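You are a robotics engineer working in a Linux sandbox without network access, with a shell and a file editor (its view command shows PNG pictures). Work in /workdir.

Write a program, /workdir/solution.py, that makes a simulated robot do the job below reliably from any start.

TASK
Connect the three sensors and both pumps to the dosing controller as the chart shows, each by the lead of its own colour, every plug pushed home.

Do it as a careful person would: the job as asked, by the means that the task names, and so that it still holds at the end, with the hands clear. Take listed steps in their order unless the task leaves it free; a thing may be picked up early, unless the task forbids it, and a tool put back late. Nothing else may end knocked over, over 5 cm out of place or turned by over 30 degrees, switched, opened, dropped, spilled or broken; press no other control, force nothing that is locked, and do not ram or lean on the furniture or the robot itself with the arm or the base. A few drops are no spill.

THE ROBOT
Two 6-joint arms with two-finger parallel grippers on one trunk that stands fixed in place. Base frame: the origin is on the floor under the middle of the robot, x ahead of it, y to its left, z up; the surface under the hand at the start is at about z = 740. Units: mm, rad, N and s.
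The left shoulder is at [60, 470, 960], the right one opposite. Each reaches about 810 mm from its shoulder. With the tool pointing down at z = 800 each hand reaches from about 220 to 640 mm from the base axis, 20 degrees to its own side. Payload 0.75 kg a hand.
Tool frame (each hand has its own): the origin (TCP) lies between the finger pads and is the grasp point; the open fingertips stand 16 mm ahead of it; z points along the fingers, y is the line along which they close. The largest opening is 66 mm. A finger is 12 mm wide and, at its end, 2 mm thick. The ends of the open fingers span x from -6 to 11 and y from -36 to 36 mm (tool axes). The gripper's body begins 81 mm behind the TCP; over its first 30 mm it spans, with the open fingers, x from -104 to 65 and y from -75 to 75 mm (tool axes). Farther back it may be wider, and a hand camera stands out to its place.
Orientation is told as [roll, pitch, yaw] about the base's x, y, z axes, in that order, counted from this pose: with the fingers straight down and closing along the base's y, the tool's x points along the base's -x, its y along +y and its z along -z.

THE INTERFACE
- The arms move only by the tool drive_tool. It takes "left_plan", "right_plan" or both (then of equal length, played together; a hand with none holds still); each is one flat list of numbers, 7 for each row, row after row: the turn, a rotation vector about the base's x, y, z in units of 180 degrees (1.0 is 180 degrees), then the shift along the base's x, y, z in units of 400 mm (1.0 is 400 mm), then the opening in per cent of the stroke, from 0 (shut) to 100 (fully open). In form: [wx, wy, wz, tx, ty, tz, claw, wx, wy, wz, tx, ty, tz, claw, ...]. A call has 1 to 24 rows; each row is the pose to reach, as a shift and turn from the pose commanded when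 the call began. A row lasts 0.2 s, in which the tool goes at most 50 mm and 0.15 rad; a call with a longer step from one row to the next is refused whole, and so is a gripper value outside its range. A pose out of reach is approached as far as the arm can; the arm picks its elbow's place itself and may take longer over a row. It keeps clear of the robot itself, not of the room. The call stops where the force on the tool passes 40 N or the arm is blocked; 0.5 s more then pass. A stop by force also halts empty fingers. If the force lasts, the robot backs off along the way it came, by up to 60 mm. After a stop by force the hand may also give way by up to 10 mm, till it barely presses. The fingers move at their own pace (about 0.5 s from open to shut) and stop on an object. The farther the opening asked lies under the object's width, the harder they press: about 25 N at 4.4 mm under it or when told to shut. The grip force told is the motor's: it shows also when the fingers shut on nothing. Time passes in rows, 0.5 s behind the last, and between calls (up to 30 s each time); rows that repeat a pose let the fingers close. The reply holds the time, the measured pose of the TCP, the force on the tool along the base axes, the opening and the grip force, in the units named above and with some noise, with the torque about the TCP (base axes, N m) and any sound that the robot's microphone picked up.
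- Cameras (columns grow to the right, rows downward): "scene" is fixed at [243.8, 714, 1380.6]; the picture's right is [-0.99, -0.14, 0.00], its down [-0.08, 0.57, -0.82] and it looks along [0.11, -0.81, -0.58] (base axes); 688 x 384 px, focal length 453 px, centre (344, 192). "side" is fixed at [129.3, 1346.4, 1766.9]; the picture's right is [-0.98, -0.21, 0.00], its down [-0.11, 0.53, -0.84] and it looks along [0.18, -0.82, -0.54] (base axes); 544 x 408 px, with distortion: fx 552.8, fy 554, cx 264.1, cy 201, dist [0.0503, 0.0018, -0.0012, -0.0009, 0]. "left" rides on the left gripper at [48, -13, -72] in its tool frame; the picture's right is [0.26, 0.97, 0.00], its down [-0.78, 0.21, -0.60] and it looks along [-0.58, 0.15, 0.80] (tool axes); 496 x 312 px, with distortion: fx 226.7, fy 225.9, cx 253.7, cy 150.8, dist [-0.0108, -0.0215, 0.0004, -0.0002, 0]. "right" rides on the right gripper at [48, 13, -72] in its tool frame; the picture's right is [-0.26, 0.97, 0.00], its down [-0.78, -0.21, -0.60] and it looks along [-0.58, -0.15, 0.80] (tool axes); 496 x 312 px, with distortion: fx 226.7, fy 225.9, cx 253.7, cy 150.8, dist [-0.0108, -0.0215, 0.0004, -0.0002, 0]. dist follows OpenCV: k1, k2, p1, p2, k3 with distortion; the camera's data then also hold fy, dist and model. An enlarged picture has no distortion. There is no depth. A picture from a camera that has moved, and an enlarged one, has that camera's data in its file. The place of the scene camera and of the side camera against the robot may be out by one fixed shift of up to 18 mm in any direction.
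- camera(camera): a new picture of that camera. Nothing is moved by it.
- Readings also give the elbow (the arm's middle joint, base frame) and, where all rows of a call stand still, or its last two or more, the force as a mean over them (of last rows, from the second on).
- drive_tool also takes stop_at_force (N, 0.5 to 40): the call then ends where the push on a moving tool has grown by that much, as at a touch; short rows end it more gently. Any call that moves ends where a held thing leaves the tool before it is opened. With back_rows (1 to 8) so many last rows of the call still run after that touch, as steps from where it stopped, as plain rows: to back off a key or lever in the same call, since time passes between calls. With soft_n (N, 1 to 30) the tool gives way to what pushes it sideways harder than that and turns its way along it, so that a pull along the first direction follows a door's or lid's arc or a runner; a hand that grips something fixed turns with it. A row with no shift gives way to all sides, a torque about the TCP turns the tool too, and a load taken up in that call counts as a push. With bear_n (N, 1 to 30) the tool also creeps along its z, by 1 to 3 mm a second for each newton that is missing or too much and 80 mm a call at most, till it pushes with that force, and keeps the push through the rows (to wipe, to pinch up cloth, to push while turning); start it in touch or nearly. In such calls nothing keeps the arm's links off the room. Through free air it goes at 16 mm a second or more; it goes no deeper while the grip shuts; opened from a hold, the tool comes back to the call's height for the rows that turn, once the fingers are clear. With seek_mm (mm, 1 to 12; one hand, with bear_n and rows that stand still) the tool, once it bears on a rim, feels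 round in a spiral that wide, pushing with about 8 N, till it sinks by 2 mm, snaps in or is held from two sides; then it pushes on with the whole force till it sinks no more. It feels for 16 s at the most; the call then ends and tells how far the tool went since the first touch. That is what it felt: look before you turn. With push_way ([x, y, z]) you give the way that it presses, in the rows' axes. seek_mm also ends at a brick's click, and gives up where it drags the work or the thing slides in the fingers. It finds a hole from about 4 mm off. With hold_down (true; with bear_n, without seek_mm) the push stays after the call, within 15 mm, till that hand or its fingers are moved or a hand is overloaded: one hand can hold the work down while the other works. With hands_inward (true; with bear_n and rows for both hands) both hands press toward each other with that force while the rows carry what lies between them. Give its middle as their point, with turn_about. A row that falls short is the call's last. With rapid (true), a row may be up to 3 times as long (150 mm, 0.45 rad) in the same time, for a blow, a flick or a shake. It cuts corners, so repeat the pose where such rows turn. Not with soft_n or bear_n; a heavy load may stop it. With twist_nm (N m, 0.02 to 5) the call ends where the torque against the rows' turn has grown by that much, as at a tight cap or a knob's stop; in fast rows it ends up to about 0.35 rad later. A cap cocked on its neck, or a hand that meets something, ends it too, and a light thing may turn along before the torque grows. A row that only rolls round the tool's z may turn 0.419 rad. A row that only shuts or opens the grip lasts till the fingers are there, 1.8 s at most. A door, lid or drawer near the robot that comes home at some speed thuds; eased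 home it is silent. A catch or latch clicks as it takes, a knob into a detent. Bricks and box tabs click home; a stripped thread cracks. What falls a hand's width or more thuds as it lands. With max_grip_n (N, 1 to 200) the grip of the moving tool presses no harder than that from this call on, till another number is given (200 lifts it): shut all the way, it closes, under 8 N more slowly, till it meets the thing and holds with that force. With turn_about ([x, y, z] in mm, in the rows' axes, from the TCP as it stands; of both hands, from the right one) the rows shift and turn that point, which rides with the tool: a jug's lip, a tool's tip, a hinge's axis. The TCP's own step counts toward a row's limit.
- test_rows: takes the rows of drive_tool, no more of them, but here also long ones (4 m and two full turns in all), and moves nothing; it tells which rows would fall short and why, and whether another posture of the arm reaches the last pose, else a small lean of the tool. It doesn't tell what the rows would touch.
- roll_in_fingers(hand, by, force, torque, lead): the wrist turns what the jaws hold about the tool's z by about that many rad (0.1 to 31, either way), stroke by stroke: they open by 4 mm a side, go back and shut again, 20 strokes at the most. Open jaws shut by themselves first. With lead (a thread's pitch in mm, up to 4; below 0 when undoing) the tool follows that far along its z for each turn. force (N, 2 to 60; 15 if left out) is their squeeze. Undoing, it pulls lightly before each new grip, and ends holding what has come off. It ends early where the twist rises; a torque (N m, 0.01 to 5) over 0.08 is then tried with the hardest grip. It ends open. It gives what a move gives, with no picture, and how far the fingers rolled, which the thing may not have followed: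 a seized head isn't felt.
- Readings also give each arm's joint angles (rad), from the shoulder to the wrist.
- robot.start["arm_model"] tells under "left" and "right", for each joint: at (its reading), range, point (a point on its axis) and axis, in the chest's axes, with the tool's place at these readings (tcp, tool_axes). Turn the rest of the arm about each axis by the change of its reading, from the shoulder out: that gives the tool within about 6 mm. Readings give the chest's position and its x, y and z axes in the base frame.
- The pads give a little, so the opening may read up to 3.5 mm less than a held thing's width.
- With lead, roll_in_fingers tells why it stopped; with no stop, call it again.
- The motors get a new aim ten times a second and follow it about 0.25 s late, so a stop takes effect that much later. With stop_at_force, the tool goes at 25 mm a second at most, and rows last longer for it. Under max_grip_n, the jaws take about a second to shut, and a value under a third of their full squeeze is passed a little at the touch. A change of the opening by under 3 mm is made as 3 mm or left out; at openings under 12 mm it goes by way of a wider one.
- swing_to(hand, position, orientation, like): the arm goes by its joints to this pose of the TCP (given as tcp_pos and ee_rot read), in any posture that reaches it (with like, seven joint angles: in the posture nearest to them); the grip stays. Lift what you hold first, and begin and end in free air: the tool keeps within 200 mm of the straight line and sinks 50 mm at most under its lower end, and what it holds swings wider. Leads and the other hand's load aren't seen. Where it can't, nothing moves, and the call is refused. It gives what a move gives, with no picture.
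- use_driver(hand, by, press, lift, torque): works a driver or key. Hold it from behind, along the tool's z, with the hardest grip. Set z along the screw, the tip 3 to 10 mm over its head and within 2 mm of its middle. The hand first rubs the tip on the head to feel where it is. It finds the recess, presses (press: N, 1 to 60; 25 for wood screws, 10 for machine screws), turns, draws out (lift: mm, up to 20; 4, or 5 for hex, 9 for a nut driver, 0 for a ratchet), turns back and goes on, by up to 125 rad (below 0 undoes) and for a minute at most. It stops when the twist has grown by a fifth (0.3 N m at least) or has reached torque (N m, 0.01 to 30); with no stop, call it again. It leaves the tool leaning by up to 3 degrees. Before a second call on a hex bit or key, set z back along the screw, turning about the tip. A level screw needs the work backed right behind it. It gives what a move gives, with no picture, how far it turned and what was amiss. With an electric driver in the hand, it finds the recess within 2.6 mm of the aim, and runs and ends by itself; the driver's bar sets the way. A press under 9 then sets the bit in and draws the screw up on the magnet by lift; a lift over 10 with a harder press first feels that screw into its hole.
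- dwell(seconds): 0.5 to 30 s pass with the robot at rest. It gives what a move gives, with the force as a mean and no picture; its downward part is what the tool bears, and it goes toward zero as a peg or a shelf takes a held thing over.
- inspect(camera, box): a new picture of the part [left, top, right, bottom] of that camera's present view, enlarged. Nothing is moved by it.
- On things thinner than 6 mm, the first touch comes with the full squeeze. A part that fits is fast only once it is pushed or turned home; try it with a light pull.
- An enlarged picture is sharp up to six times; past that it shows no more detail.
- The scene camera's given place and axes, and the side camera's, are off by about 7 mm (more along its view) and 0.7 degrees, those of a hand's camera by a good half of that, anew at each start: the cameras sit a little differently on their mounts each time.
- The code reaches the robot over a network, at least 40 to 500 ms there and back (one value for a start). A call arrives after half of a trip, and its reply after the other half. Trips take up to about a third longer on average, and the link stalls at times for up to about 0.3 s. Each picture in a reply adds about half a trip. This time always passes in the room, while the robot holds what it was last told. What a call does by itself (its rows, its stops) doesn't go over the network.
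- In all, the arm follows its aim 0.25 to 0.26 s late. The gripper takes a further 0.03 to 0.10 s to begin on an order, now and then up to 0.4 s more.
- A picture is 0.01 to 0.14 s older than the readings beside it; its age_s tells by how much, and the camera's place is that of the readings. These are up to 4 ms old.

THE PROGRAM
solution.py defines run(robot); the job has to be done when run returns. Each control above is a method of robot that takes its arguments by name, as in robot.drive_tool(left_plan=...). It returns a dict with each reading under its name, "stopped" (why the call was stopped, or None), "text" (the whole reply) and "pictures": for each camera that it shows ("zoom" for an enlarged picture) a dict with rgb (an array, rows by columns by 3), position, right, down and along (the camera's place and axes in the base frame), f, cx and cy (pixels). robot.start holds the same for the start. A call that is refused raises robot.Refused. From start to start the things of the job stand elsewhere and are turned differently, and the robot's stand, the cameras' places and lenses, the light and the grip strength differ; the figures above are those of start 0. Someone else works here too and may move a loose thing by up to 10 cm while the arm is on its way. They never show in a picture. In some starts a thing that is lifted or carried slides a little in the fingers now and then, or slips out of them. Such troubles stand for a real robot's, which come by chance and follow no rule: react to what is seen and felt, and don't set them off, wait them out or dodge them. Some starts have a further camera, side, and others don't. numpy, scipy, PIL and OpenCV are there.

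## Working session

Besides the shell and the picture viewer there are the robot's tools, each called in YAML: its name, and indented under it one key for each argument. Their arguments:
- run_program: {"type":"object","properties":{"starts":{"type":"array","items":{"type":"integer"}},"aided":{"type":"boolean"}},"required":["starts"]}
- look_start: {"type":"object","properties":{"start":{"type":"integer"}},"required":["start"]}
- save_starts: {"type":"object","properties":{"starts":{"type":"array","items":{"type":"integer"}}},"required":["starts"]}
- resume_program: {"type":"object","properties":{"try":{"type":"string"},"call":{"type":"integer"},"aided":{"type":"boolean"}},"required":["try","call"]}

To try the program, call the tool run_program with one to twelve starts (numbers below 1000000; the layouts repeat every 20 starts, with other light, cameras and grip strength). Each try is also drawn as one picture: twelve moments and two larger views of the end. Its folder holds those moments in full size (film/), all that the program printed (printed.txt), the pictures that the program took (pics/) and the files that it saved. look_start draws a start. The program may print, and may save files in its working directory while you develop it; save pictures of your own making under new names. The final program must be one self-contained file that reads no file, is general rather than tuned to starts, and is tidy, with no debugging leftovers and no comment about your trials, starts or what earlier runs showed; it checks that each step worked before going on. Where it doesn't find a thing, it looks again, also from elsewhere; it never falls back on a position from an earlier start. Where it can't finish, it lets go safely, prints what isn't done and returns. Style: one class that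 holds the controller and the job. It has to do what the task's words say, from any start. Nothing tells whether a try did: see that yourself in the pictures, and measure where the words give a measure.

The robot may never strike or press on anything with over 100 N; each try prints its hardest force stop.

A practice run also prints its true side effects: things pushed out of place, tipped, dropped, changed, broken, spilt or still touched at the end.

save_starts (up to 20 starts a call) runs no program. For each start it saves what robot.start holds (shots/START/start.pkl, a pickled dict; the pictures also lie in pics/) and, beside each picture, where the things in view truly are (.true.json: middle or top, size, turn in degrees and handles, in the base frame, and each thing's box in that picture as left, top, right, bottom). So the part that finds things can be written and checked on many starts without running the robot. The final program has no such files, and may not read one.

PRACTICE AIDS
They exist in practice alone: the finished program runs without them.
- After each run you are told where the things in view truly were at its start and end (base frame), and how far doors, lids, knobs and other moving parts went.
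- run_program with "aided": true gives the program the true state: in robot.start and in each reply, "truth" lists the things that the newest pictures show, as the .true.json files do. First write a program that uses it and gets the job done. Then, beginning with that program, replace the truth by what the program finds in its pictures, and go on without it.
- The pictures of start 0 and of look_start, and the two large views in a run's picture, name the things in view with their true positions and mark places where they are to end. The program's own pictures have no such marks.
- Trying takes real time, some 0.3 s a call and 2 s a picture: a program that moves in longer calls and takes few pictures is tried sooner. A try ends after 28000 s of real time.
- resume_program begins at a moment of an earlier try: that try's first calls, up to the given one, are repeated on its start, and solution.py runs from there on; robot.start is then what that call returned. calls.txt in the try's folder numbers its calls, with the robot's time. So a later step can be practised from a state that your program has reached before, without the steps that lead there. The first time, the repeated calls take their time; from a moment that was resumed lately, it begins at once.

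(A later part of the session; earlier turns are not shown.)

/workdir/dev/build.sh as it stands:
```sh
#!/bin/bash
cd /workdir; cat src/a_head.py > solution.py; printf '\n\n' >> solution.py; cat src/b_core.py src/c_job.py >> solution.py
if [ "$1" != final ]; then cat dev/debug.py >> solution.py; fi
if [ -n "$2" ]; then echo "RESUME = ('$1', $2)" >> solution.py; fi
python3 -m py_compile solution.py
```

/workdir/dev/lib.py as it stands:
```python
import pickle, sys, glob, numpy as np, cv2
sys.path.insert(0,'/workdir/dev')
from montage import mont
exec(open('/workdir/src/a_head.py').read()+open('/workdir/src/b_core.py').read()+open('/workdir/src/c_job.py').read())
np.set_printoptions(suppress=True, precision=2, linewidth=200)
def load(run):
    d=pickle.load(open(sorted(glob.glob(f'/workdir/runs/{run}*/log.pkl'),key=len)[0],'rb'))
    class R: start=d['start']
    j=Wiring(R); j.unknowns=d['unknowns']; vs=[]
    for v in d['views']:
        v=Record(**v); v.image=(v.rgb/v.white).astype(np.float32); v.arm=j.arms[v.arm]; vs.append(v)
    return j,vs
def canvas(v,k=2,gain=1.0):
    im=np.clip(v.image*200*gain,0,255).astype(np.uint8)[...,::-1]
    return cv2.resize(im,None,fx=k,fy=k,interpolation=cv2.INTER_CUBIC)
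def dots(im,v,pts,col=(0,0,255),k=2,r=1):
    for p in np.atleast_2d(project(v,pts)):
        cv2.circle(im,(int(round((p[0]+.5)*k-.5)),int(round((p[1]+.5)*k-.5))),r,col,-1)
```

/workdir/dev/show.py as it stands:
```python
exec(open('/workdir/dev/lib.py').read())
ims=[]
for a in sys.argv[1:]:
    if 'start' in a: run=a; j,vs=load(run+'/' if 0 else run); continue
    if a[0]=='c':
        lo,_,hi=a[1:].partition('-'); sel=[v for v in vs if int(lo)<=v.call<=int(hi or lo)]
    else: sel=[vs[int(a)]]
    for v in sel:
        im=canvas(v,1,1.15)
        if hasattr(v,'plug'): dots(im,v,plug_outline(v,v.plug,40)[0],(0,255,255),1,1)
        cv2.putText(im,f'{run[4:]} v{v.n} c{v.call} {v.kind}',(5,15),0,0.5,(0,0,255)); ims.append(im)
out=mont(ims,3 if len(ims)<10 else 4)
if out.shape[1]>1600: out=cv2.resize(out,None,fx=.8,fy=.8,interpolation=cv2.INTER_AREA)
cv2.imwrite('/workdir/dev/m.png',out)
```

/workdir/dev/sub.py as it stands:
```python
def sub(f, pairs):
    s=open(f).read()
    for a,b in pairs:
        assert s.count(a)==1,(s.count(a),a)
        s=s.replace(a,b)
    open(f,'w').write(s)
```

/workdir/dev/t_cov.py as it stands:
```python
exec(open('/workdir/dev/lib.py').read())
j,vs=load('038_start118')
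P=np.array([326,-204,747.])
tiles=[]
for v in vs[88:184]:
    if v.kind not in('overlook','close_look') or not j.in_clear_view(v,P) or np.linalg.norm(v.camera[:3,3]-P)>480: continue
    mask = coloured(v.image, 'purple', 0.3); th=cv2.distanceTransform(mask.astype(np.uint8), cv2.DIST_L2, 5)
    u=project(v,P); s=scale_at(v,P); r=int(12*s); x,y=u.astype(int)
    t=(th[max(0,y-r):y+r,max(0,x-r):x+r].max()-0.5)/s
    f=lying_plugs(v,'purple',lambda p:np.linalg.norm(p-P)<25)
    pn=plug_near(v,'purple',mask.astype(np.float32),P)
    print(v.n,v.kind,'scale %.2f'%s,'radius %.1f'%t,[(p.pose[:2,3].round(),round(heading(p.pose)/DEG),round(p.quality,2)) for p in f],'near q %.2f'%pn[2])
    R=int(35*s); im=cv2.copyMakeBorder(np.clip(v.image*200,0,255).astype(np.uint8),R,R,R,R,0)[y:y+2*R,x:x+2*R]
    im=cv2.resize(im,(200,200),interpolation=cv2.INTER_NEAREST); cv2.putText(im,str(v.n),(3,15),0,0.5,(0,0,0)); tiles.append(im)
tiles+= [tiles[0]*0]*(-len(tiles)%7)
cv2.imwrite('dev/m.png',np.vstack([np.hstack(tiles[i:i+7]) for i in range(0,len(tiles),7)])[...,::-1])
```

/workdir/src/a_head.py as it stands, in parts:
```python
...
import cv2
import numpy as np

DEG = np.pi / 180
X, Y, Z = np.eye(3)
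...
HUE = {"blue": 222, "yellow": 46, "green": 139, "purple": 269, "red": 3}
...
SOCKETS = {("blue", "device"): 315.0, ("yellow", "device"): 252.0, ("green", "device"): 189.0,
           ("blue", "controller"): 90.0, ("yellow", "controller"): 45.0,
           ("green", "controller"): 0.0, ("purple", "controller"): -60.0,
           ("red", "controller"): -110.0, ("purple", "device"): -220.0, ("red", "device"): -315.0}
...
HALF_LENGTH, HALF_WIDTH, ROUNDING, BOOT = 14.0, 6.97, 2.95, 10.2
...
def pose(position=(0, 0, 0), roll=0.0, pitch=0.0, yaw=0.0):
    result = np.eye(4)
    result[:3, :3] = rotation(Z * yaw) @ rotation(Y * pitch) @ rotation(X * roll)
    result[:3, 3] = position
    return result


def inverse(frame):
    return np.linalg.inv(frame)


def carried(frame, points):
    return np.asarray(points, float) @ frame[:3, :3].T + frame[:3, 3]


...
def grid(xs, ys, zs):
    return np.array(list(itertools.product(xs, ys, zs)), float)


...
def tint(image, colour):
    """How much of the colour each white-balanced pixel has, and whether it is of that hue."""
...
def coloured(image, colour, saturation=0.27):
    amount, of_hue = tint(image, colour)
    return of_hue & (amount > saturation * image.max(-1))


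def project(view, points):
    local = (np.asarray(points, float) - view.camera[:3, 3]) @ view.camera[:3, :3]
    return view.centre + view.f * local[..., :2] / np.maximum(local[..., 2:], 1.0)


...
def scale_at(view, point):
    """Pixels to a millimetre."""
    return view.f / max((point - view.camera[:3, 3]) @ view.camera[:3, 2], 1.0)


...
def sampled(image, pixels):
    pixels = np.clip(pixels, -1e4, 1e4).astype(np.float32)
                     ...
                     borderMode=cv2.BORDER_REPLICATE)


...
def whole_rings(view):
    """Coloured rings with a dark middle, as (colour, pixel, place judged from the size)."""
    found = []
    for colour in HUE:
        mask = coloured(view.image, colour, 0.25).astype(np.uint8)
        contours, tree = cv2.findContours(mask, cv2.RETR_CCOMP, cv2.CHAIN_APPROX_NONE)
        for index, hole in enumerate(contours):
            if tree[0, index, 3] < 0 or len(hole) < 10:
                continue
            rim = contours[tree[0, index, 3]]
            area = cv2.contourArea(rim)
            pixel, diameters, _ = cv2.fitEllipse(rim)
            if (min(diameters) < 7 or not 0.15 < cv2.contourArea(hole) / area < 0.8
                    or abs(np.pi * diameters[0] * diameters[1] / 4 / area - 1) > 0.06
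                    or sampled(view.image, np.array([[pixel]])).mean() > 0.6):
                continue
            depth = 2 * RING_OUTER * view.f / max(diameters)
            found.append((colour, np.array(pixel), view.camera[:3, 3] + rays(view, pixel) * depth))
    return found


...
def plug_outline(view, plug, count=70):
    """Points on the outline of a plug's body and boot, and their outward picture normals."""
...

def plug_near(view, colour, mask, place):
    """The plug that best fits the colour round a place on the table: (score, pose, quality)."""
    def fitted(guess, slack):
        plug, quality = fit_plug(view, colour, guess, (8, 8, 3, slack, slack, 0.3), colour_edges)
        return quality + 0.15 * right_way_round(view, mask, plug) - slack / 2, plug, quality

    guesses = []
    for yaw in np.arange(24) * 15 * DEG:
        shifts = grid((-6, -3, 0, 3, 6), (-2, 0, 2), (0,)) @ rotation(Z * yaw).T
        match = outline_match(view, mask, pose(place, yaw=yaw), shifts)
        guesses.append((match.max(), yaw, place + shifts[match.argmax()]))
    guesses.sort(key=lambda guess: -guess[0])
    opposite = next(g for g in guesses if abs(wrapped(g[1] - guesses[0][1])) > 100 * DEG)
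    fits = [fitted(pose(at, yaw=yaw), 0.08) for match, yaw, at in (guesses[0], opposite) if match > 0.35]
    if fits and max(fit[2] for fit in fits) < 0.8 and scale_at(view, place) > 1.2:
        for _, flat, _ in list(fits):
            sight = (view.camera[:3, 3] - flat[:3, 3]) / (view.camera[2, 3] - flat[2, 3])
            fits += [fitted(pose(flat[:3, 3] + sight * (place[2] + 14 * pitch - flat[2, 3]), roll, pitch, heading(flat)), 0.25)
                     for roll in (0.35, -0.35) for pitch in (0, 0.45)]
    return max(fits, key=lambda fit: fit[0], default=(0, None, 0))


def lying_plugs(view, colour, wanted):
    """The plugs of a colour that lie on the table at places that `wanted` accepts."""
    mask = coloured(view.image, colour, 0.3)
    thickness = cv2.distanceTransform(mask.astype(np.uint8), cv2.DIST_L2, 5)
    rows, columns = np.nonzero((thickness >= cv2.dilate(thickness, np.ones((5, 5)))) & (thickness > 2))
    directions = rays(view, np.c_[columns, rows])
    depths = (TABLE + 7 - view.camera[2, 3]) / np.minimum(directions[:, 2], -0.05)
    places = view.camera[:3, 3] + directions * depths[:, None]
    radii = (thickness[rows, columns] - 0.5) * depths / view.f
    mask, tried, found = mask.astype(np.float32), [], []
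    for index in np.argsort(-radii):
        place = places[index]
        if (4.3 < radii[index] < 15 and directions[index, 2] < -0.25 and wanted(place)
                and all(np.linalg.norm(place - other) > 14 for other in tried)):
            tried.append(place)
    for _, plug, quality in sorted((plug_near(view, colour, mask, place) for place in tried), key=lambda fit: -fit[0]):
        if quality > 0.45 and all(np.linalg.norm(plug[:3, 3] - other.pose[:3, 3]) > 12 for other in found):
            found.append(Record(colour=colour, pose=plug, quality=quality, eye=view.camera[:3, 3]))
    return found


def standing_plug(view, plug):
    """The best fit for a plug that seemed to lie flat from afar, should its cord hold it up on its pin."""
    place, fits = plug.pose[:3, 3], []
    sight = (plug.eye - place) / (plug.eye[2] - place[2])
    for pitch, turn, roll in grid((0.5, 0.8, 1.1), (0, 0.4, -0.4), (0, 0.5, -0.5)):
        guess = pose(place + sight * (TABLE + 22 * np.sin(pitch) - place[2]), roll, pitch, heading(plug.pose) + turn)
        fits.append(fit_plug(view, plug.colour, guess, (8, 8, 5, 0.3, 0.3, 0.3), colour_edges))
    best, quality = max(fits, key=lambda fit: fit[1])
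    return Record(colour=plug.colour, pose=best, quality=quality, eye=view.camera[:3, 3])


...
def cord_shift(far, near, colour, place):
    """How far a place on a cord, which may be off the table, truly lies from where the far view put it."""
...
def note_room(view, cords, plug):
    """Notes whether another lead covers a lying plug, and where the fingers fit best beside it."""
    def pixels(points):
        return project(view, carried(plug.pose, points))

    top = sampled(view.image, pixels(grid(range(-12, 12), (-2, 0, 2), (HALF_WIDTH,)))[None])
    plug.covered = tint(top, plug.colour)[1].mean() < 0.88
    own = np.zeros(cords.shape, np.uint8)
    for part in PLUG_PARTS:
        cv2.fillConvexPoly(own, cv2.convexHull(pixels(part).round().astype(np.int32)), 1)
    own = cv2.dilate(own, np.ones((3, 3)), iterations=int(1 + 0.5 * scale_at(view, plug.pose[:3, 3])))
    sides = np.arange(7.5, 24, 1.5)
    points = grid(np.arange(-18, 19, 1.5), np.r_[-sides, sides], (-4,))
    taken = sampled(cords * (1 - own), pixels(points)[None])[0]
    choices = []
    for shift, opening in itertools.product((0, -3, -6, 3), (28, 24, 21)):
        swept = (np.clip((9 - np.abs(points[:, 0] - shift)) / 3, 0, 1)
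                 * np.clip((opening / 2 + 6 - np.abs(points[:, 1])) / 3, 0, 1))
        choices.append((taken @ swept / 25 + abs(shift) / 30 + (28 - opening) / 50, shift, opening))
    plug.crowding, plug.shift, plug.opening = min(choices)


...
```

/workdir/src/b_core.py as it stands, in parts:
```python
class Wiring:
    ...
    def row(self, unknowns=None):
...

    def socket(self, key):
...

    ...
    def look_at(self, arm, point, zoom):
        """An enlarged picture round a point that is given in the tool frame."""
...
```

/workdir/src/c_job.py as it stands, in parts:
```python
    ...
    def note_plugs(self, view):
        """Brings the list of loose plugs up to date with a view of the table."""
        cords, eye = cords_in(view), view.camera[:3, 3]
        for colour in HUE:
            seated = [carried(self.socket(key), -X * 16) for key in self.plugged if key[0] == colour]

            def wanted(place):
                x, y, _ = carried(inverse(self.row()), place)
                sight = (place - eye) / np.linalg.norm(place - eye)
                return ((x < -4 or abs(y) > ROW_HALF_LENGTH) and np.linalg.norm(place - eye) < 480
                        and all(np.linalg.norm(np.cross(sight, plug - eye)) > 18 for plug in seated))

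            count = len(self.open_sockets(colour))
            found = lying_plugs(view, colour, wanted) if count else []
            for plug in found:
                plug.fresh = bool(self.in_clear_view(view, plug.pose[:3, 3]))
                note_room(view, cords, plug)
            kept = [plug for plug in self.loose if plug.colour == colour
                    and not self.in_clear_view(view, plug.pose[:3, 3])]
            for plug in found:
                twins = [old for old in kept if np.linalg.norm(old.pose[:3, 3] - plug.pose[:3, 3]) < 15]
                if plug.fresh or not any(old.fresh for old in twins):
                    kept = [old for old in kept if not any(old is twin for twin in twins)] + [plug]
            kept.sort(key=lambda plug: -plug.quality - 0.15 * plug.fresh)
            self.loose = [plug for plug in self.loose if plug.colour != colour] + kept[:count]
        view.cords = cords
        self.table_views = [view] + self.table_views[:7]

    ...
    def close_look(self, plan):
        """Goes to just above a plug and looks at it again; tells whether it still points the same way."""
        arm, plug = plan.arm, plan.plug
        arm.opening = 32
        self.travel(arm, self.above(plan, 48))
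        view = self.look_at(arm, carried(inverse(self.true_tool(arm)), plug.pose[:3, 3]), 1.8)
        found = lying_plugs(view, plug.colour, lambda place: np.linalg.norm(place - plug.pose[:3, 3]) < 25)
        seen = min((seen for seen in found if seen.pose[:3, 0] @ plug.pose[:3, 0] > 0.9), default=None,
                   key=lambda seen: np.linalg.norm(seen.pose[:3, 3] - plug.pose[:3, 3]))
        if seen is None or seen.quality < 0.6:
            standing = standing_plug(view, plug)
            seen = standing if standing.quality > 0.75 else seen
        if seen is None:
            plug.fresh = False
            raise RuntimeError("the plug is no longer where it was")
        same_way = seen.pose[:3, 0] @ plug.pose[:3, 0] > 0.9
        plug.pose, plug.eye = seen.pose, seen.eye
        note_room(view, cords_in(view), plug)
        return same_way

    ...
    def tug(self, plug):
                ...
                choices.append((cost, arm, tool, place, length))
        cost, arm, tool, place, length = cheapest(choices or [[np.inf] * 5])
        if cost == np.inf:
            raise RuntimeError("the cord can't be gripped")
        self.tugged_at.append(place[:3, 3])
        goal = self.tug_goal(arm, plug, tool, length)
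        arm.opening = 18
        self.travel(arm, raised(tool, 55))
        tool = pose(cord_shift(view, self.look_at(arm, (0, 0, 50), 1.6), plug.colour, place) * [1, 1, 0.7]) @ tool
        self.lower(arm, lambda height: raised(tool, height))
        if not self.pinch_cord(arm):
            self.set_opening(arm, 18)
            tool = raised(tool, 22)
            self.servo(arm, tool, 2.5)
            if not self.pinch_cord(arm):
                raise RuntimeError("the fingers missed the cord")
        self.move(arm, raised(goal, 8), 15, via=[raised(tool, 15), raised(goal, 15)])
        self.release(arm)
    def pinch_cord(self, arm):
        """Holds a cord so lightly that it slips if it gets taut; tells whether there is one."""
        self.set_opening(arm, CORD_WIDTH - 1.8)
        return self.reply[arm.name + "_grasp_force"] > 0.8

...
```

View /workdir/dev/m.png

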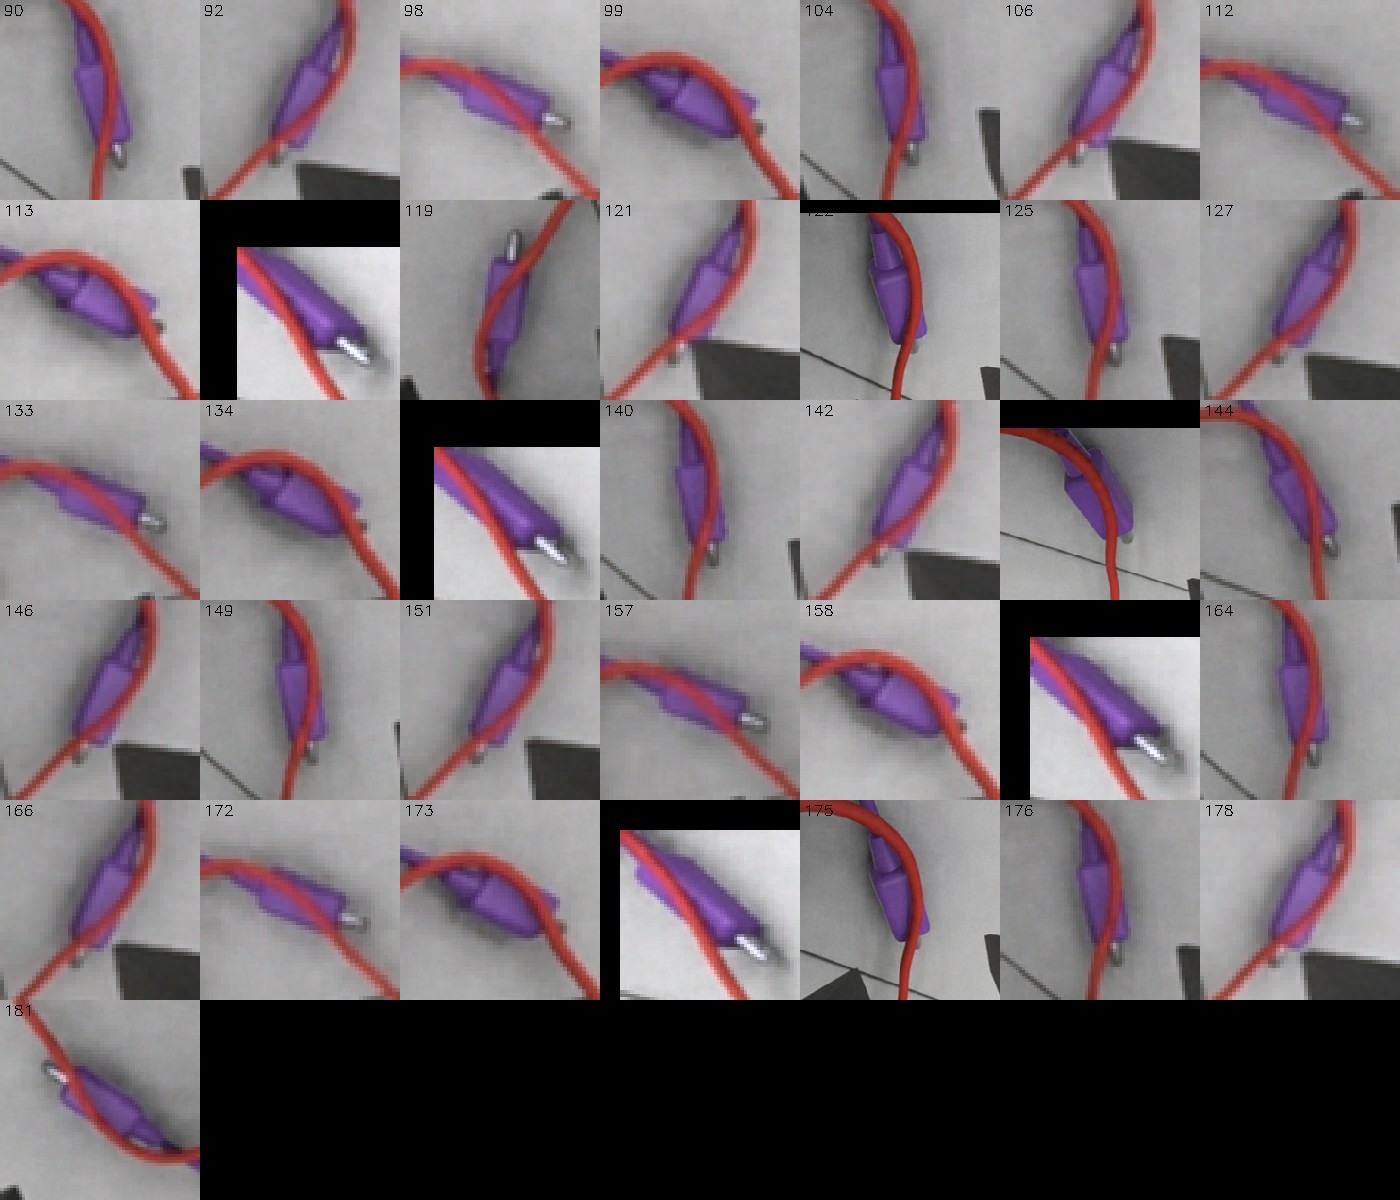

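```bash
cd /workdir; cp -r src src_v6; python3 - <<'E'
exec(open('dev/sub.py').read())
sub('src/a_head.py',[
('''import numpy as np
''','''import numpy as np
from scipy.ndimage import distance_transform_edt
'''),
('''def lying_plugs(view, colour, wanted):
    """The plugs of a colour that lie on the table at places that `wanted` accepts."""
    mask = coloured(view.image, colour, 0.3)
    thickness = cv2.distanceTransform(mask.astype(np.uint8), cv2.DIST_L2, 5)
''','''def uncovered(view, colour):
    """The view with the leads of other colours painted over by what lies beside them."""
    other = (np.ptp(view.image, axis=2) > np.maximum(0.25 * view.image.max(2), 0.1)) & ~tint(view.image, colour)[1]
    other = cv2.dilate(other.astype(np.uint8), np.ones((3, 3)))
    nearest = distance_transform_edt(other, return_distances=False, return_indices=True)
    return Record(**{**vars(view), "image": view.image[tuple(nearest)]})


def lying_plugs(view, colour, wanted):
    """The plugs of a colour that lie on the table, also under other leads, at places that `wanted` accepts."""
    fits = [plug_near(view, colour, place) for place in thick_places(view, colour, wanted)]
    clear = [plug[:3, 3] for _, plug, quality in fits if quality > 0.6]
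    bare = uncovered(view, colour)
    for place in thick_places(bare, colour, wanted):
        if all(np.linalg.norm(place - other) > 20 for other in clear):
            score, plug, quality = plug_near(bare, colour, place)
            fits.append((score - 0.15, plug, quality - 0.15))
    found = []
    for _, plug, quality in sorted(fits, key=lambda fit: -fit[0]):
        if quality > 0.45 and all(np.linalg.norm(plug[:3, 3] - other.pose[:3, 3]) > 12 for other in found):
            found.append(Record(colour=colour, pose=plug, quality=quality, eye=view.camera[:3, 3]))
    return found


def thick_places(view, colour, wanted):
    """Places on the table where a colour is about as wide as a plug."""
    thickness = cv2.distanceTransform(coloured(view.image, colour, 0.3).astype(np.uint8), cv2.DIST_L2, 5)
'''),
('''    mask, tried, found = mask.astype(np.float32), [], []
''','''    found = []
'''),
('''for other in tried)):
            tried.append(place)
    for _, plug, quality in sorted((plug_near(view, colour, mask, place) for place in tried), key=lambda fit: -fit[0]):
        if quality > 0.45 and all(np.linalg.norm(plug[:3, 3] - other.pose[:3, 3]) > 12 for other in found):
            found.append(Record(colour=colour, pose=plug, quality=quality, eye=view.camera[:3, 3]))
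''','''for other in found)):
            found.append(place)
'''),
('def plug_near(view, colour, mask, place):','def plug_near(view, colour, place):'),
('''    guesses = []
    for yaw in np.arange(24)''','''    mask, guesses = coloured(view.image, colour, 0.3).astype(np.float32), []
    for yaw in np.arange(24)'''),
])
E
sed -i "s/plug_near(v,'purple',mask.astype(np.float32),P)/plug_near(uncovered(v,'purple'),'purple',P)/" dev/t_cov.py; python3 dev/t_cov.py | sed 's/np.float64//g; s/array//g'
```

```text
90 overlook scale 0.99 radius 3.9 [(([ 326., -205.]), 53, (0.5))] near q 0.64
92 overlook scale 0.73 radius 4.3 [] near q 0.54
98 overlook scale 0.70 radius 2.4 [] near q 0.48
99 overlook scale 0.79 radius 6.2 [] near q 0.59
104 overlook scale 0.93 radius 4.2 [(([ 326., -205.]), 53, (0.46))] near q 0.62
106 overlook scale 0.73 radius 4.8 [] near q 0.51
112 overlook scale 0.70 radius 2.4 [] near q 0.47
113 overlook scale 0.79 radius 6.2 [] near q 0.49
114 overlook scale 0.88 radius 5.8 [] near q 0.47
119 overlook scale 0.92 radius 3.8 [] near q 0.58
121 overlook scale 0.73 radius 5.0 [(([ 326., -204.]), 56, (0.46))] near q 0.51
122 close_look scale 3.12 radius 5.7 [(([ 327., -203.]), 54, (0.56))] near q 0.62
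125 overlook scale 0.97 radius 4.7 [(([ 325., -205.]), 53, (0.51))] near q 0.66
127 overlook scale 0.73 radius 4.8 [] near q 0.53
133 overlook scale 0.70 radius 2.4 [] near q 0.42
134 overlook scale 0.80 radius 6.2 [] near q 0.56
135 overlook scale 0.87 radius 5.6 [] near q 0.47
140 overlook scale 0.93 radius 4.2 [(([ 325., -205.]), 52, (0.5))] near q 0.65
142 overlook scale 0.74 radius 4.7 [(([ 329., -209.]), 37, (0.49))] near q 0.54
143 close_look scale 3.19 radius 3.8 [(([ 327., -204.]), 53, (0.71))] near q 0.86
144 overlook scale 0.92 radius 3.8 [(([ 325., -205.]), 52, (0.57))] near q 0.72
146 overlook scale 0.73 radius 4.8 [] near q 0.50
149 overlook scale 0.92 radius 3.8 [(([ 325., -205.]), 53, (0.5))] near q 0.65
151 overlook scale 0.73 radius 5.1 [] near q 0.46
157 overlook scale 0.70 radius 2.4 [] near q 0.42
158 overlook scale 0.79 radius 6.2 [] near q 0.49
159 overlook scale 0.87 radius 5.8 [] near q 0.53
164 overlook scale 0.93 radius 4.0 [(([ 325., -205.]), 52, (0.49))] near q 0.62
166 overlook scale 0.74 radius 5.0 [] near q 0.50
172 overlook scale 0.71 radius 2.4 [] near q 0.42
173 overlook scale 0.79 radius 6.2 [] near q 0.59
174 overlook scale 0.86 radius 5.7 [(([ 326., -205.]), 54, (0.49))] near q 0.61
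175 close_look scale 3.06 radius 5.5 [(([ 326., -204.]), 52, (0.52))] near q 0.57
176 overlook scale 0.94 radius 3.9 [(([ 325., -205.]), 53, (0.51))] near q 0.68
178 overlook scale 0.73 radius 4.2 [] near q 0.49
181 overlook scale 0.93 radius 4.8 [(([ 326., -204.]), 54, (0.52))] near q 0.57
```

```bash
cd /workdir; cat > dev/t_cov2.py <<'E'
exec(open('/workdir/dev/lib.py').read())
import time
tiles=[];n=0;t0=time.time()
for run in sorted(glob.glob('runs/03[278]_*')):
    j,vs=load(run[5:]+'/')  if 0 else load(run[5:])
    for v in vs:
        if v.kind!='overlook' or '118' in run: continue
        n+=1; j.unknowns=v.unknowns; eye=v.camera[:3,3]
        def wanted(place):
            x,y,_=carried(inverse(j.row()),place); sight=(place-eye)/np.linalg.norm(place-eye)
            return x<-4 and np.linalg.norm(place-eye)<480 and all(np.linalg.norm(np.cross(sight,carried(j.socket(k),-X*16)-eye))>18 for k in SOCKETS)
        for c in HUE:
            fits=[plug_near(v,c,p) for p in thick_places(v,c,wanted)]
            clear=[p[:3,3] for _,p,q in fits if q>0.6]; ok=[p[:3,3] for _,p,q in fits if q>0.45]
            b=uncovered(v,c)
            for p in thick_places(b,c,wanted):
                if all(np.linalg.norm(p-o)>20 for o in clear):
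                    s,pl,q=plug_near(b,c,p)
                    if q>0.45 and all(np.linalg.norm(pl[:3,3]-o)>12 for o in ok):
                        P=pl[:3,3];x,y=project(v,P).astype(int);R=int(35*scale_at(v,P))
                        im=canvas(v,4); dots(im,v,plug_outline(v,pl,30)[0],(0,0,0),4)
                        if x<0 or y<0: continue
                        im=cv2.copyMakeBorder(im,4*R,4*R,4*R,4*R,0)[4*y:4*y+8*R,4*x:4*x+8*R]
                        im=cv2.resize(im,(150,150),interpolation=cv2.INTER_AREA); cv2.putText(im,f'{run[14:]} {v.n} {c[:2]} {q:.2f}',(3,12),0,0.42,(0,0,255)); tiles.append((q,im))
print(n,len(tiles),time.time()-t0)
tiles=[t for _,t in sorted(tiles,key=lambda t:-t[0])][:70]
tiles+= [tiles[0]*0]*(-len(tiles)%10)
cv2.imwrite('dev/m.png',np.vstack([np.hstack(tiles[i:i+10]) for i in range(0,len(tiles),10)]))
E
python3 dev/t_cov2.py
```

```text
545 43 271.08649945259094
```

View /workdir/dev/m.png

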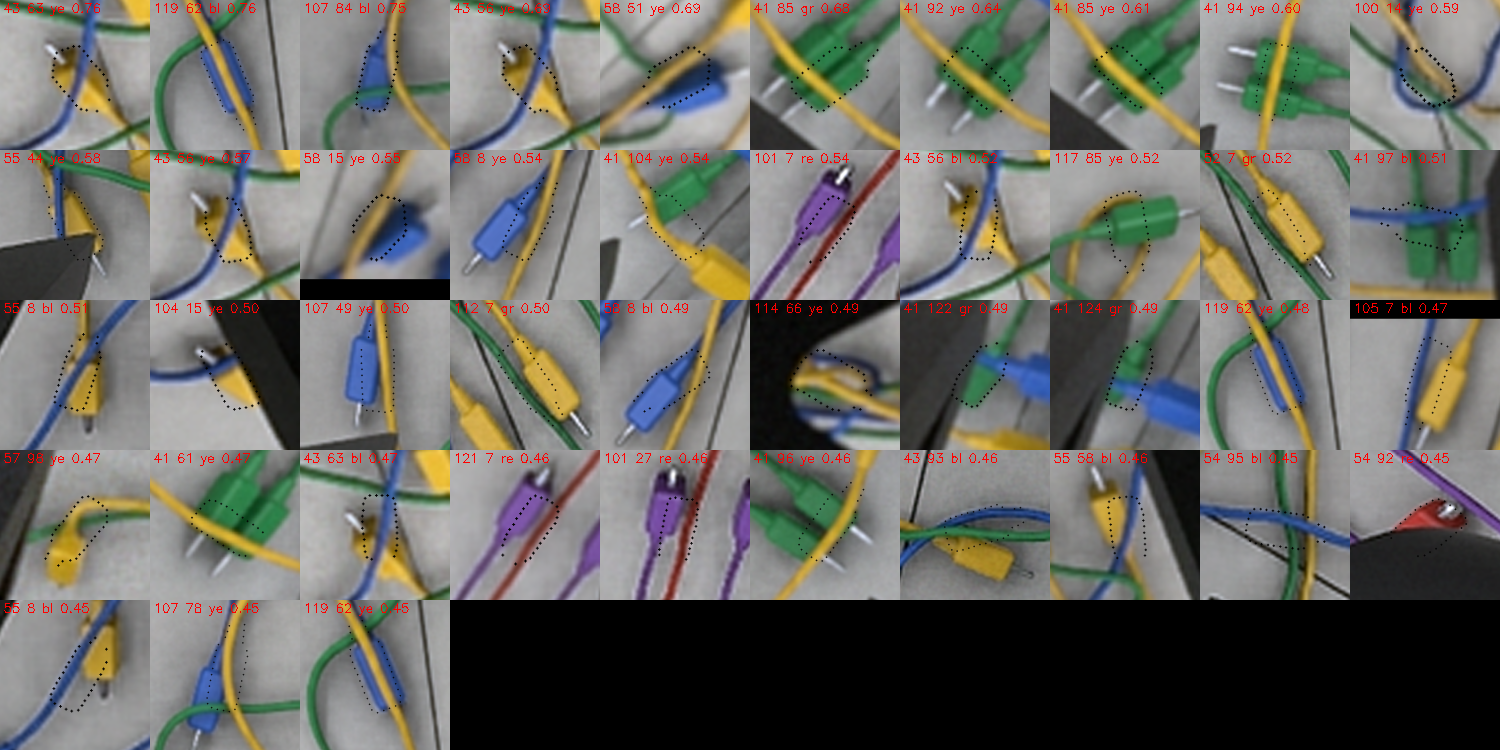

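```bash
cd /workdir; cp src_v6/a_head.py src/a_head.py; python3 - <<'E'
exec(open('dev/sub.py').read())
sub('src/a_head.py',[
('''import numpy as np
''','''import numpy as np
from scipy.ndimage import distance_transform_edt
'''),
('''def standing_plug(view, plug):''','''def uncovered(view, colour):
    """The view with the leads of other colours painted over by what lies beside them."""
    other = (np.ptp(view.image, axis=2) > np.maximum(0.25 * view.image.max(2), 0.1)) & ~tint(view.image, colour)[1]
    other = cv2.dilate(other.astype(np.uint8), np.ones((3, 3)))
    nearest = distance_transform_edt(other, return_distances=False, return_indices=True)
    return Record(**{**vars(view), "image": view.image[tuple(nearest)]})


def share_seen(view, plug, sides, height):
    """How much of a slice through a lying plug's body shows the plug's own hue."""
    points = carried(plug.pose, grid(range(-12, 12), sides, (height,)))
    return tint(sampled(view.image, project(view, points)[None]), plug.colour)[1].mean()


def plugs_in(view, colour, wanted):
    """The lying plugs of a colour; if none shows plainly, those that other leads partly hide."""
    return lying_plugs(view, colour, wanted) or [plug for plug in lying_plugs(uncovered(view, colour), colour, wanted)
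                                                 if share_seen(view, plug, range(-6, 7), 0) > 0.5]


def standing_plug(view, plug):'''),
('''    top = sampled(view.image, pixels(grid(range(-12, 12), (-2, 0, 2), (HALF_WIDTH,)))[None])
    plug.covered = tint(top, plug.colour)[1].mean() < 0.88
''','''    plug.covered = share_seen(view, plug, (-2, 0, 2), HALF_WIDTH) < 0.88
'''),
])
sub('src/c_job.py',[('found = lying_plugs(view, colour, wanted) if','found = plugs_in(view, colour, wanted) if'),
('found = lying_plugs(view, plug.colour, lambda','found = plugs_in(view, plug.colour, lambda'),
('CORD_WIDTH - 1.8','CORD_WIDTH - 2.4')])
s=open('dev/t_cov2.py').read()
a=s.index("            fits=[plug_near"); b=s.index("                        P=pl[:3,3]")
s=s[:a]+'''            if 1:
                for p in ([] if lying_plugs(v,c,wanted) else lying_plugs(uncovered(v,c),c,wanted)):
                        pl=p.pose; q=share_seen(v,p,range(-6,7),0)
'''+s[b:].replace("{q:.2f}'","{p.quality:.2f} {q:.2f}'").replace('0.42,(0,0,255)','0.38,(0,0,255)')
open('dev/t_cov2.py','w').write(s.replace(" or '118' in run"," or ('118' in run and v.n>135)"))
E
python3 dev/t_cov2.py
```

```text
610 40 212.66388416290283
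```

View /workdir/dev/m.png

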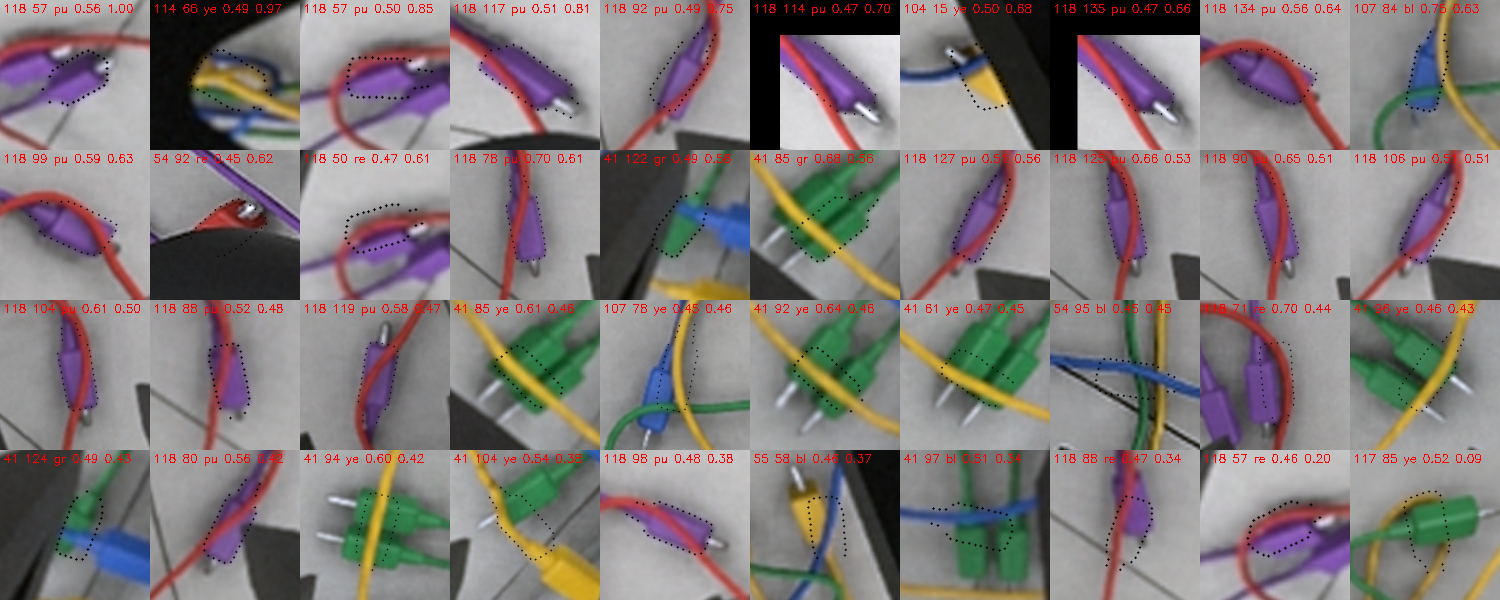

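```bash
cd /workdir; sed -i 's/range(-6, 7), 0) > 0.5\]/range(-6, 7), 0) > 0.47]/' src/a_head.py; python3 -c "
import pickle; s,_=pickle.load(open('runs/038_start118/states.pkl','rb')); print([k for k in s if 300<k<380])"; sed -n 340,364p runs/038_start118/calls.txt | cut -c1-80
```

```text
[311, 328, 360]
340 607.4 s drive_tool
341 607.9 s inspect
342 611.8 s drive_tool
343 612.4 s inspect
344 616.1 s drive_tool
345 616.6 s inspect
346 622.2 s drive_tool
347 622.8 s inspect
348 627.7 s drive_tool
349 628.2 s inspect
350 630.9 s drive_tool
351 631.4 s inspect
352 633.1 s drive_tool
353 634.6 s drive_tool
354 636.3 s drive_tool
355 638.0 s drive_tool
356 639.8 s drive_tool
357 642.0 s drive_tool
358 643.8 s drive_tool
359 646.1 s drive_tool
360 648.1 s drive_tool
361 648.6 s inspect
362 652.3 s drive_tool
363 652.9 s inspect
364 655.3 s drive_tool
```

```bash
cd /workdir; dev/build.sh 038_start118 360; sed -n 324,329p runs/038_start118/calls.txt
```

```text
324 575.7 s drive_tool
325 577.6 s drive_tool
326 580.0 s drive_tool
327 580.7 s inspect
328 584.5 s drive_tool
329 585.1 s inspect
```

resume_program:
  try: "038_start118"
  call: 359

```text
start 118: the program ran to its end; ended at 766 s after 70 calls; force stops 0; side effects: none; picture: runs/039_start118/film.png
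truly, at the start (base frame, mm): blue lead middle [372.0, 263.0, 744.0]; blue plug middle [294.0, 147.0, 747.0], turned -151.0 degrees; blue plug middle [330.0, 130.0, 747.0], turned -112.0 degrees; yellow lead middle [312.0, 146.0, 745.0]; yellow plug middle [303.0, 7.0, 747.0], turned 103.0 degrees; yellow plug middle [343.0, 12.0, 747.0], turned 86.0 degrees; green lead middle [407.0, 140.0, 743.0]; green plug middle [413.0, 0.0, 747.0], turned -5.0 degrees; green plug middle [452.0, 9.0, 747.0], turned -91.0 degrees; purple lead middle [279.0, -309.0, 743.0]; purple plug middle [317.0, -177.0, 747.0], turned -57.0 degrees; purple plug middle [353.0, -194.0, 747.0], turned -48.0 degrees; red lead middle [508.0, -331.0, 743.0]; red plug middle [467.0, -212.0, 747.0], turned 160.0 degrees; red plug middle [502.0, -191.0, 747.0], turned 97.0 degrees
truly, at the end (base frame, mm): blue lead middle [399.0, 160.0, 766.0]; blue plug middle [518.0, 50.0, 785.0], turned 86.0 degrees; blue plug middle [518.0, 275.0, 785.0], turned -77.0 degrees; yellow lead middle [392.0, 116.0, 762.0]; yellow plug middle [518.0, 5.0, 785.0], turned 90.0 degrees; yellow plug middle [518.0, 212.0, 785.0], turned -105.0 degrees; green lead middle [394.0, 67.0, 763.0]; green plug middle [518.0, -39.0, 785.0], turned 90.0 degrees; green plug middle [518.0, 149.0, 785.0], turned -179.0 degrees; purple lead middle [387.0, -187.0, 762.0]; purple plug middle [516.0, -100.0, 785.0], turned 98.0 degrees; purple plug middle [516.0, -260.0, 785.0], turned -106.0 degrees; red lead middle [394.0, -235.0, 763.0]; red plug middle [516.0, -150.0, 785.0], turned 70.0 degrees; red plug middle [516.0, -355.0, 785.0], turned -94.0 degrees
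all ten plugs are home
```

```bash
cd /workdir; grep -E 'PLAN|XX|TUG|tug|jaws|shift|close|table|!!' runs/039_start118/dbg.txt | cut -c1-170; awk '/PLAN c131 /,/XX c138/' runs/038_start114/dbg.txt | cut -c1-170; python3 dev/show.py 038_start114 c129-146
```

```text
  table v0 pu(325,-205,747 h53 q0.68 c0.0C*)
PLAN c3 t648.1 puc right pu(325,-205,747 h53 q0.68 c0.0C*) lean 8 tilt 22 cost 3.0
  close v1 pu(327,-203,745 h54 q0.68 c0.2C*) 0 28
 TUG c5 pu(327,-203,745 h54 q0.68 c0.2C*)
  table v2 pu(327,-203,745 h54 q0.68 c0.2C*)
  tug right [ 284.9 -280.   755. ] to [ 284.9 -370.   755. ] length 88
  cord shift v3 [-1.3 -0.6  6. ]
  jaws 2.6 -> 3.6 1.4
  jaws 30 -> 30.0 0.1
  table v4 pu(298,-281,746 h73 q0.62 c0.0)
  table v5 pu(299,-279,744 h74 q0.99 c0.0*)
PLAN c22 t682.5 puc right pu(299,-279,744 h74 q0.99 c0.0*) lean 8 tilt 22 cost 1.7
  close v6 pu(299,-278,745 h74 q0.99 c0.0*) 0 28
  jaws 0 -> 12.9 32.5
  !! c44 t720.4 ['heard: snap']
  jaws 30 -> 29.7 0.1
PLAN c131 t172.4 grc left gr(382,-32,745 h-87 q1.00 c0.0*) lean 0 tilt 27 cost 2.2
    move left c132 t175.6 to [381.4 -27.1 805.7] err [-3.5  1.1 -3.2] [ 0.7  0.1 -0.5] F [-9.3, 12.8, 4.2] 
  close v36 gr(382,-33,745 h-88 q1.00 c0.0*) 0 28
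    move left c134 t177.2 to [382.3 -27.8 787.7] err [1.  2.1 1.2] [-0.1  0.1  0.2] F [-11.0, 12.0, 4.7] 
    move left c135 t178.2 to [382.3 -27.8 773.7] err [ 0.9  0.9 -0. ] [-0.3  0.1  0.2] F [-8.3, 11.5, 5.2] 
    move left c136 t179.4 to [382.3 -27.8 764.7] err [0.4 1.3 0.4] [ 0.2 -0.4 -0.3] F [-8.3, 10.8, 4.6] 
    move left c137 t180.6 to [382.3 -27.8 757.7] err [0.4 0.3 0.6] [ 0.  -0.1  0. ] F [-9.5, 14.5, 8.1] 
  !! c138 t181.5 ['stopped in row 1 (left hand): the force on the tool passed its limit at 40 N (the readings are from after the stop); the commanded pose is now the meas
  jaws 0 -> 20.1 0.0
XX c138 t181.5 pick: the fingers hold 20.1 mm, not a plug
```

View /workdir/dev/m.png

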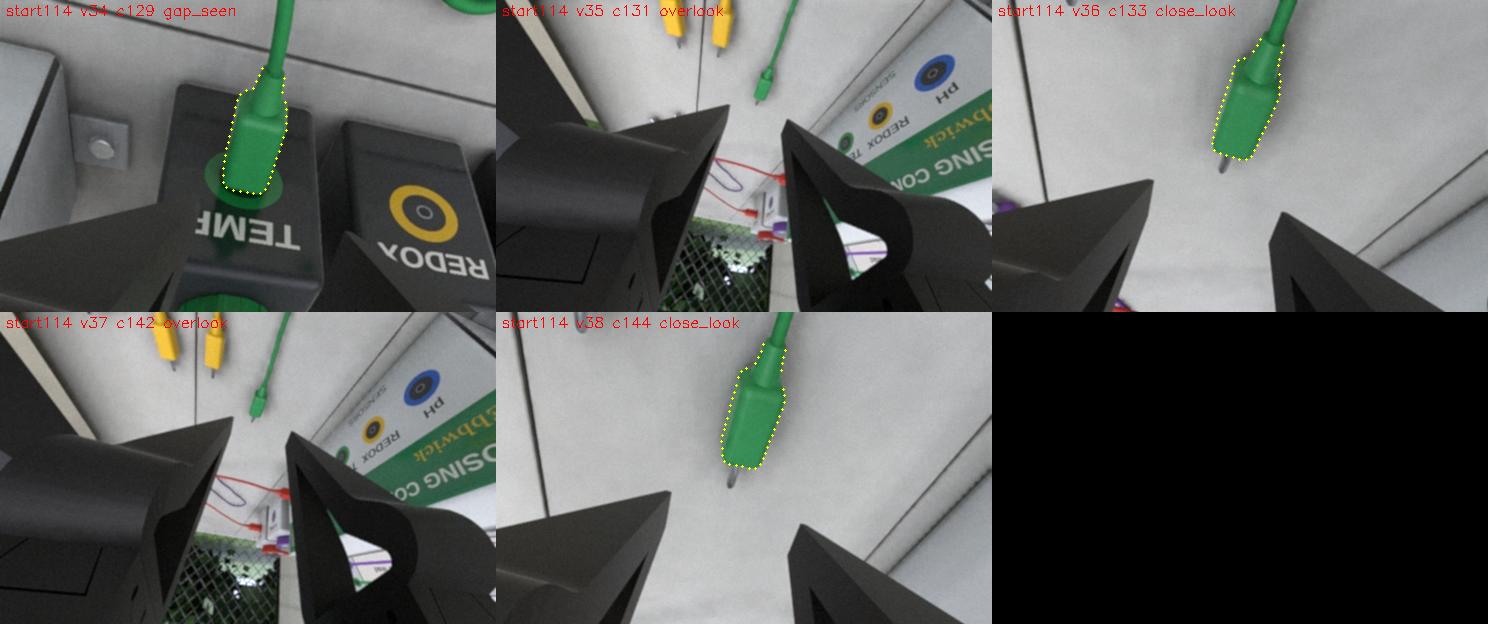

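```bash
cd /workdir; python3 - <<'E'
exec(open('dev/sub.py').read())
sub('src/c_job.py',[('''        tool = pose(cord_shift(view, self.look_at(arm, (0, 0, 50), 1.6), plug.colour, place) * [1, 1, 0.7]) @ tool
''','''        shift = cord_shift(view, self.look_at(arm, (0, 0, 50), 1.6), plug.colour, place)
        tool = pose(shift - Z * min(shift[2], 7)) @ tool
''')])
E
dev/build.sh dev
```

```text
(no output)
```

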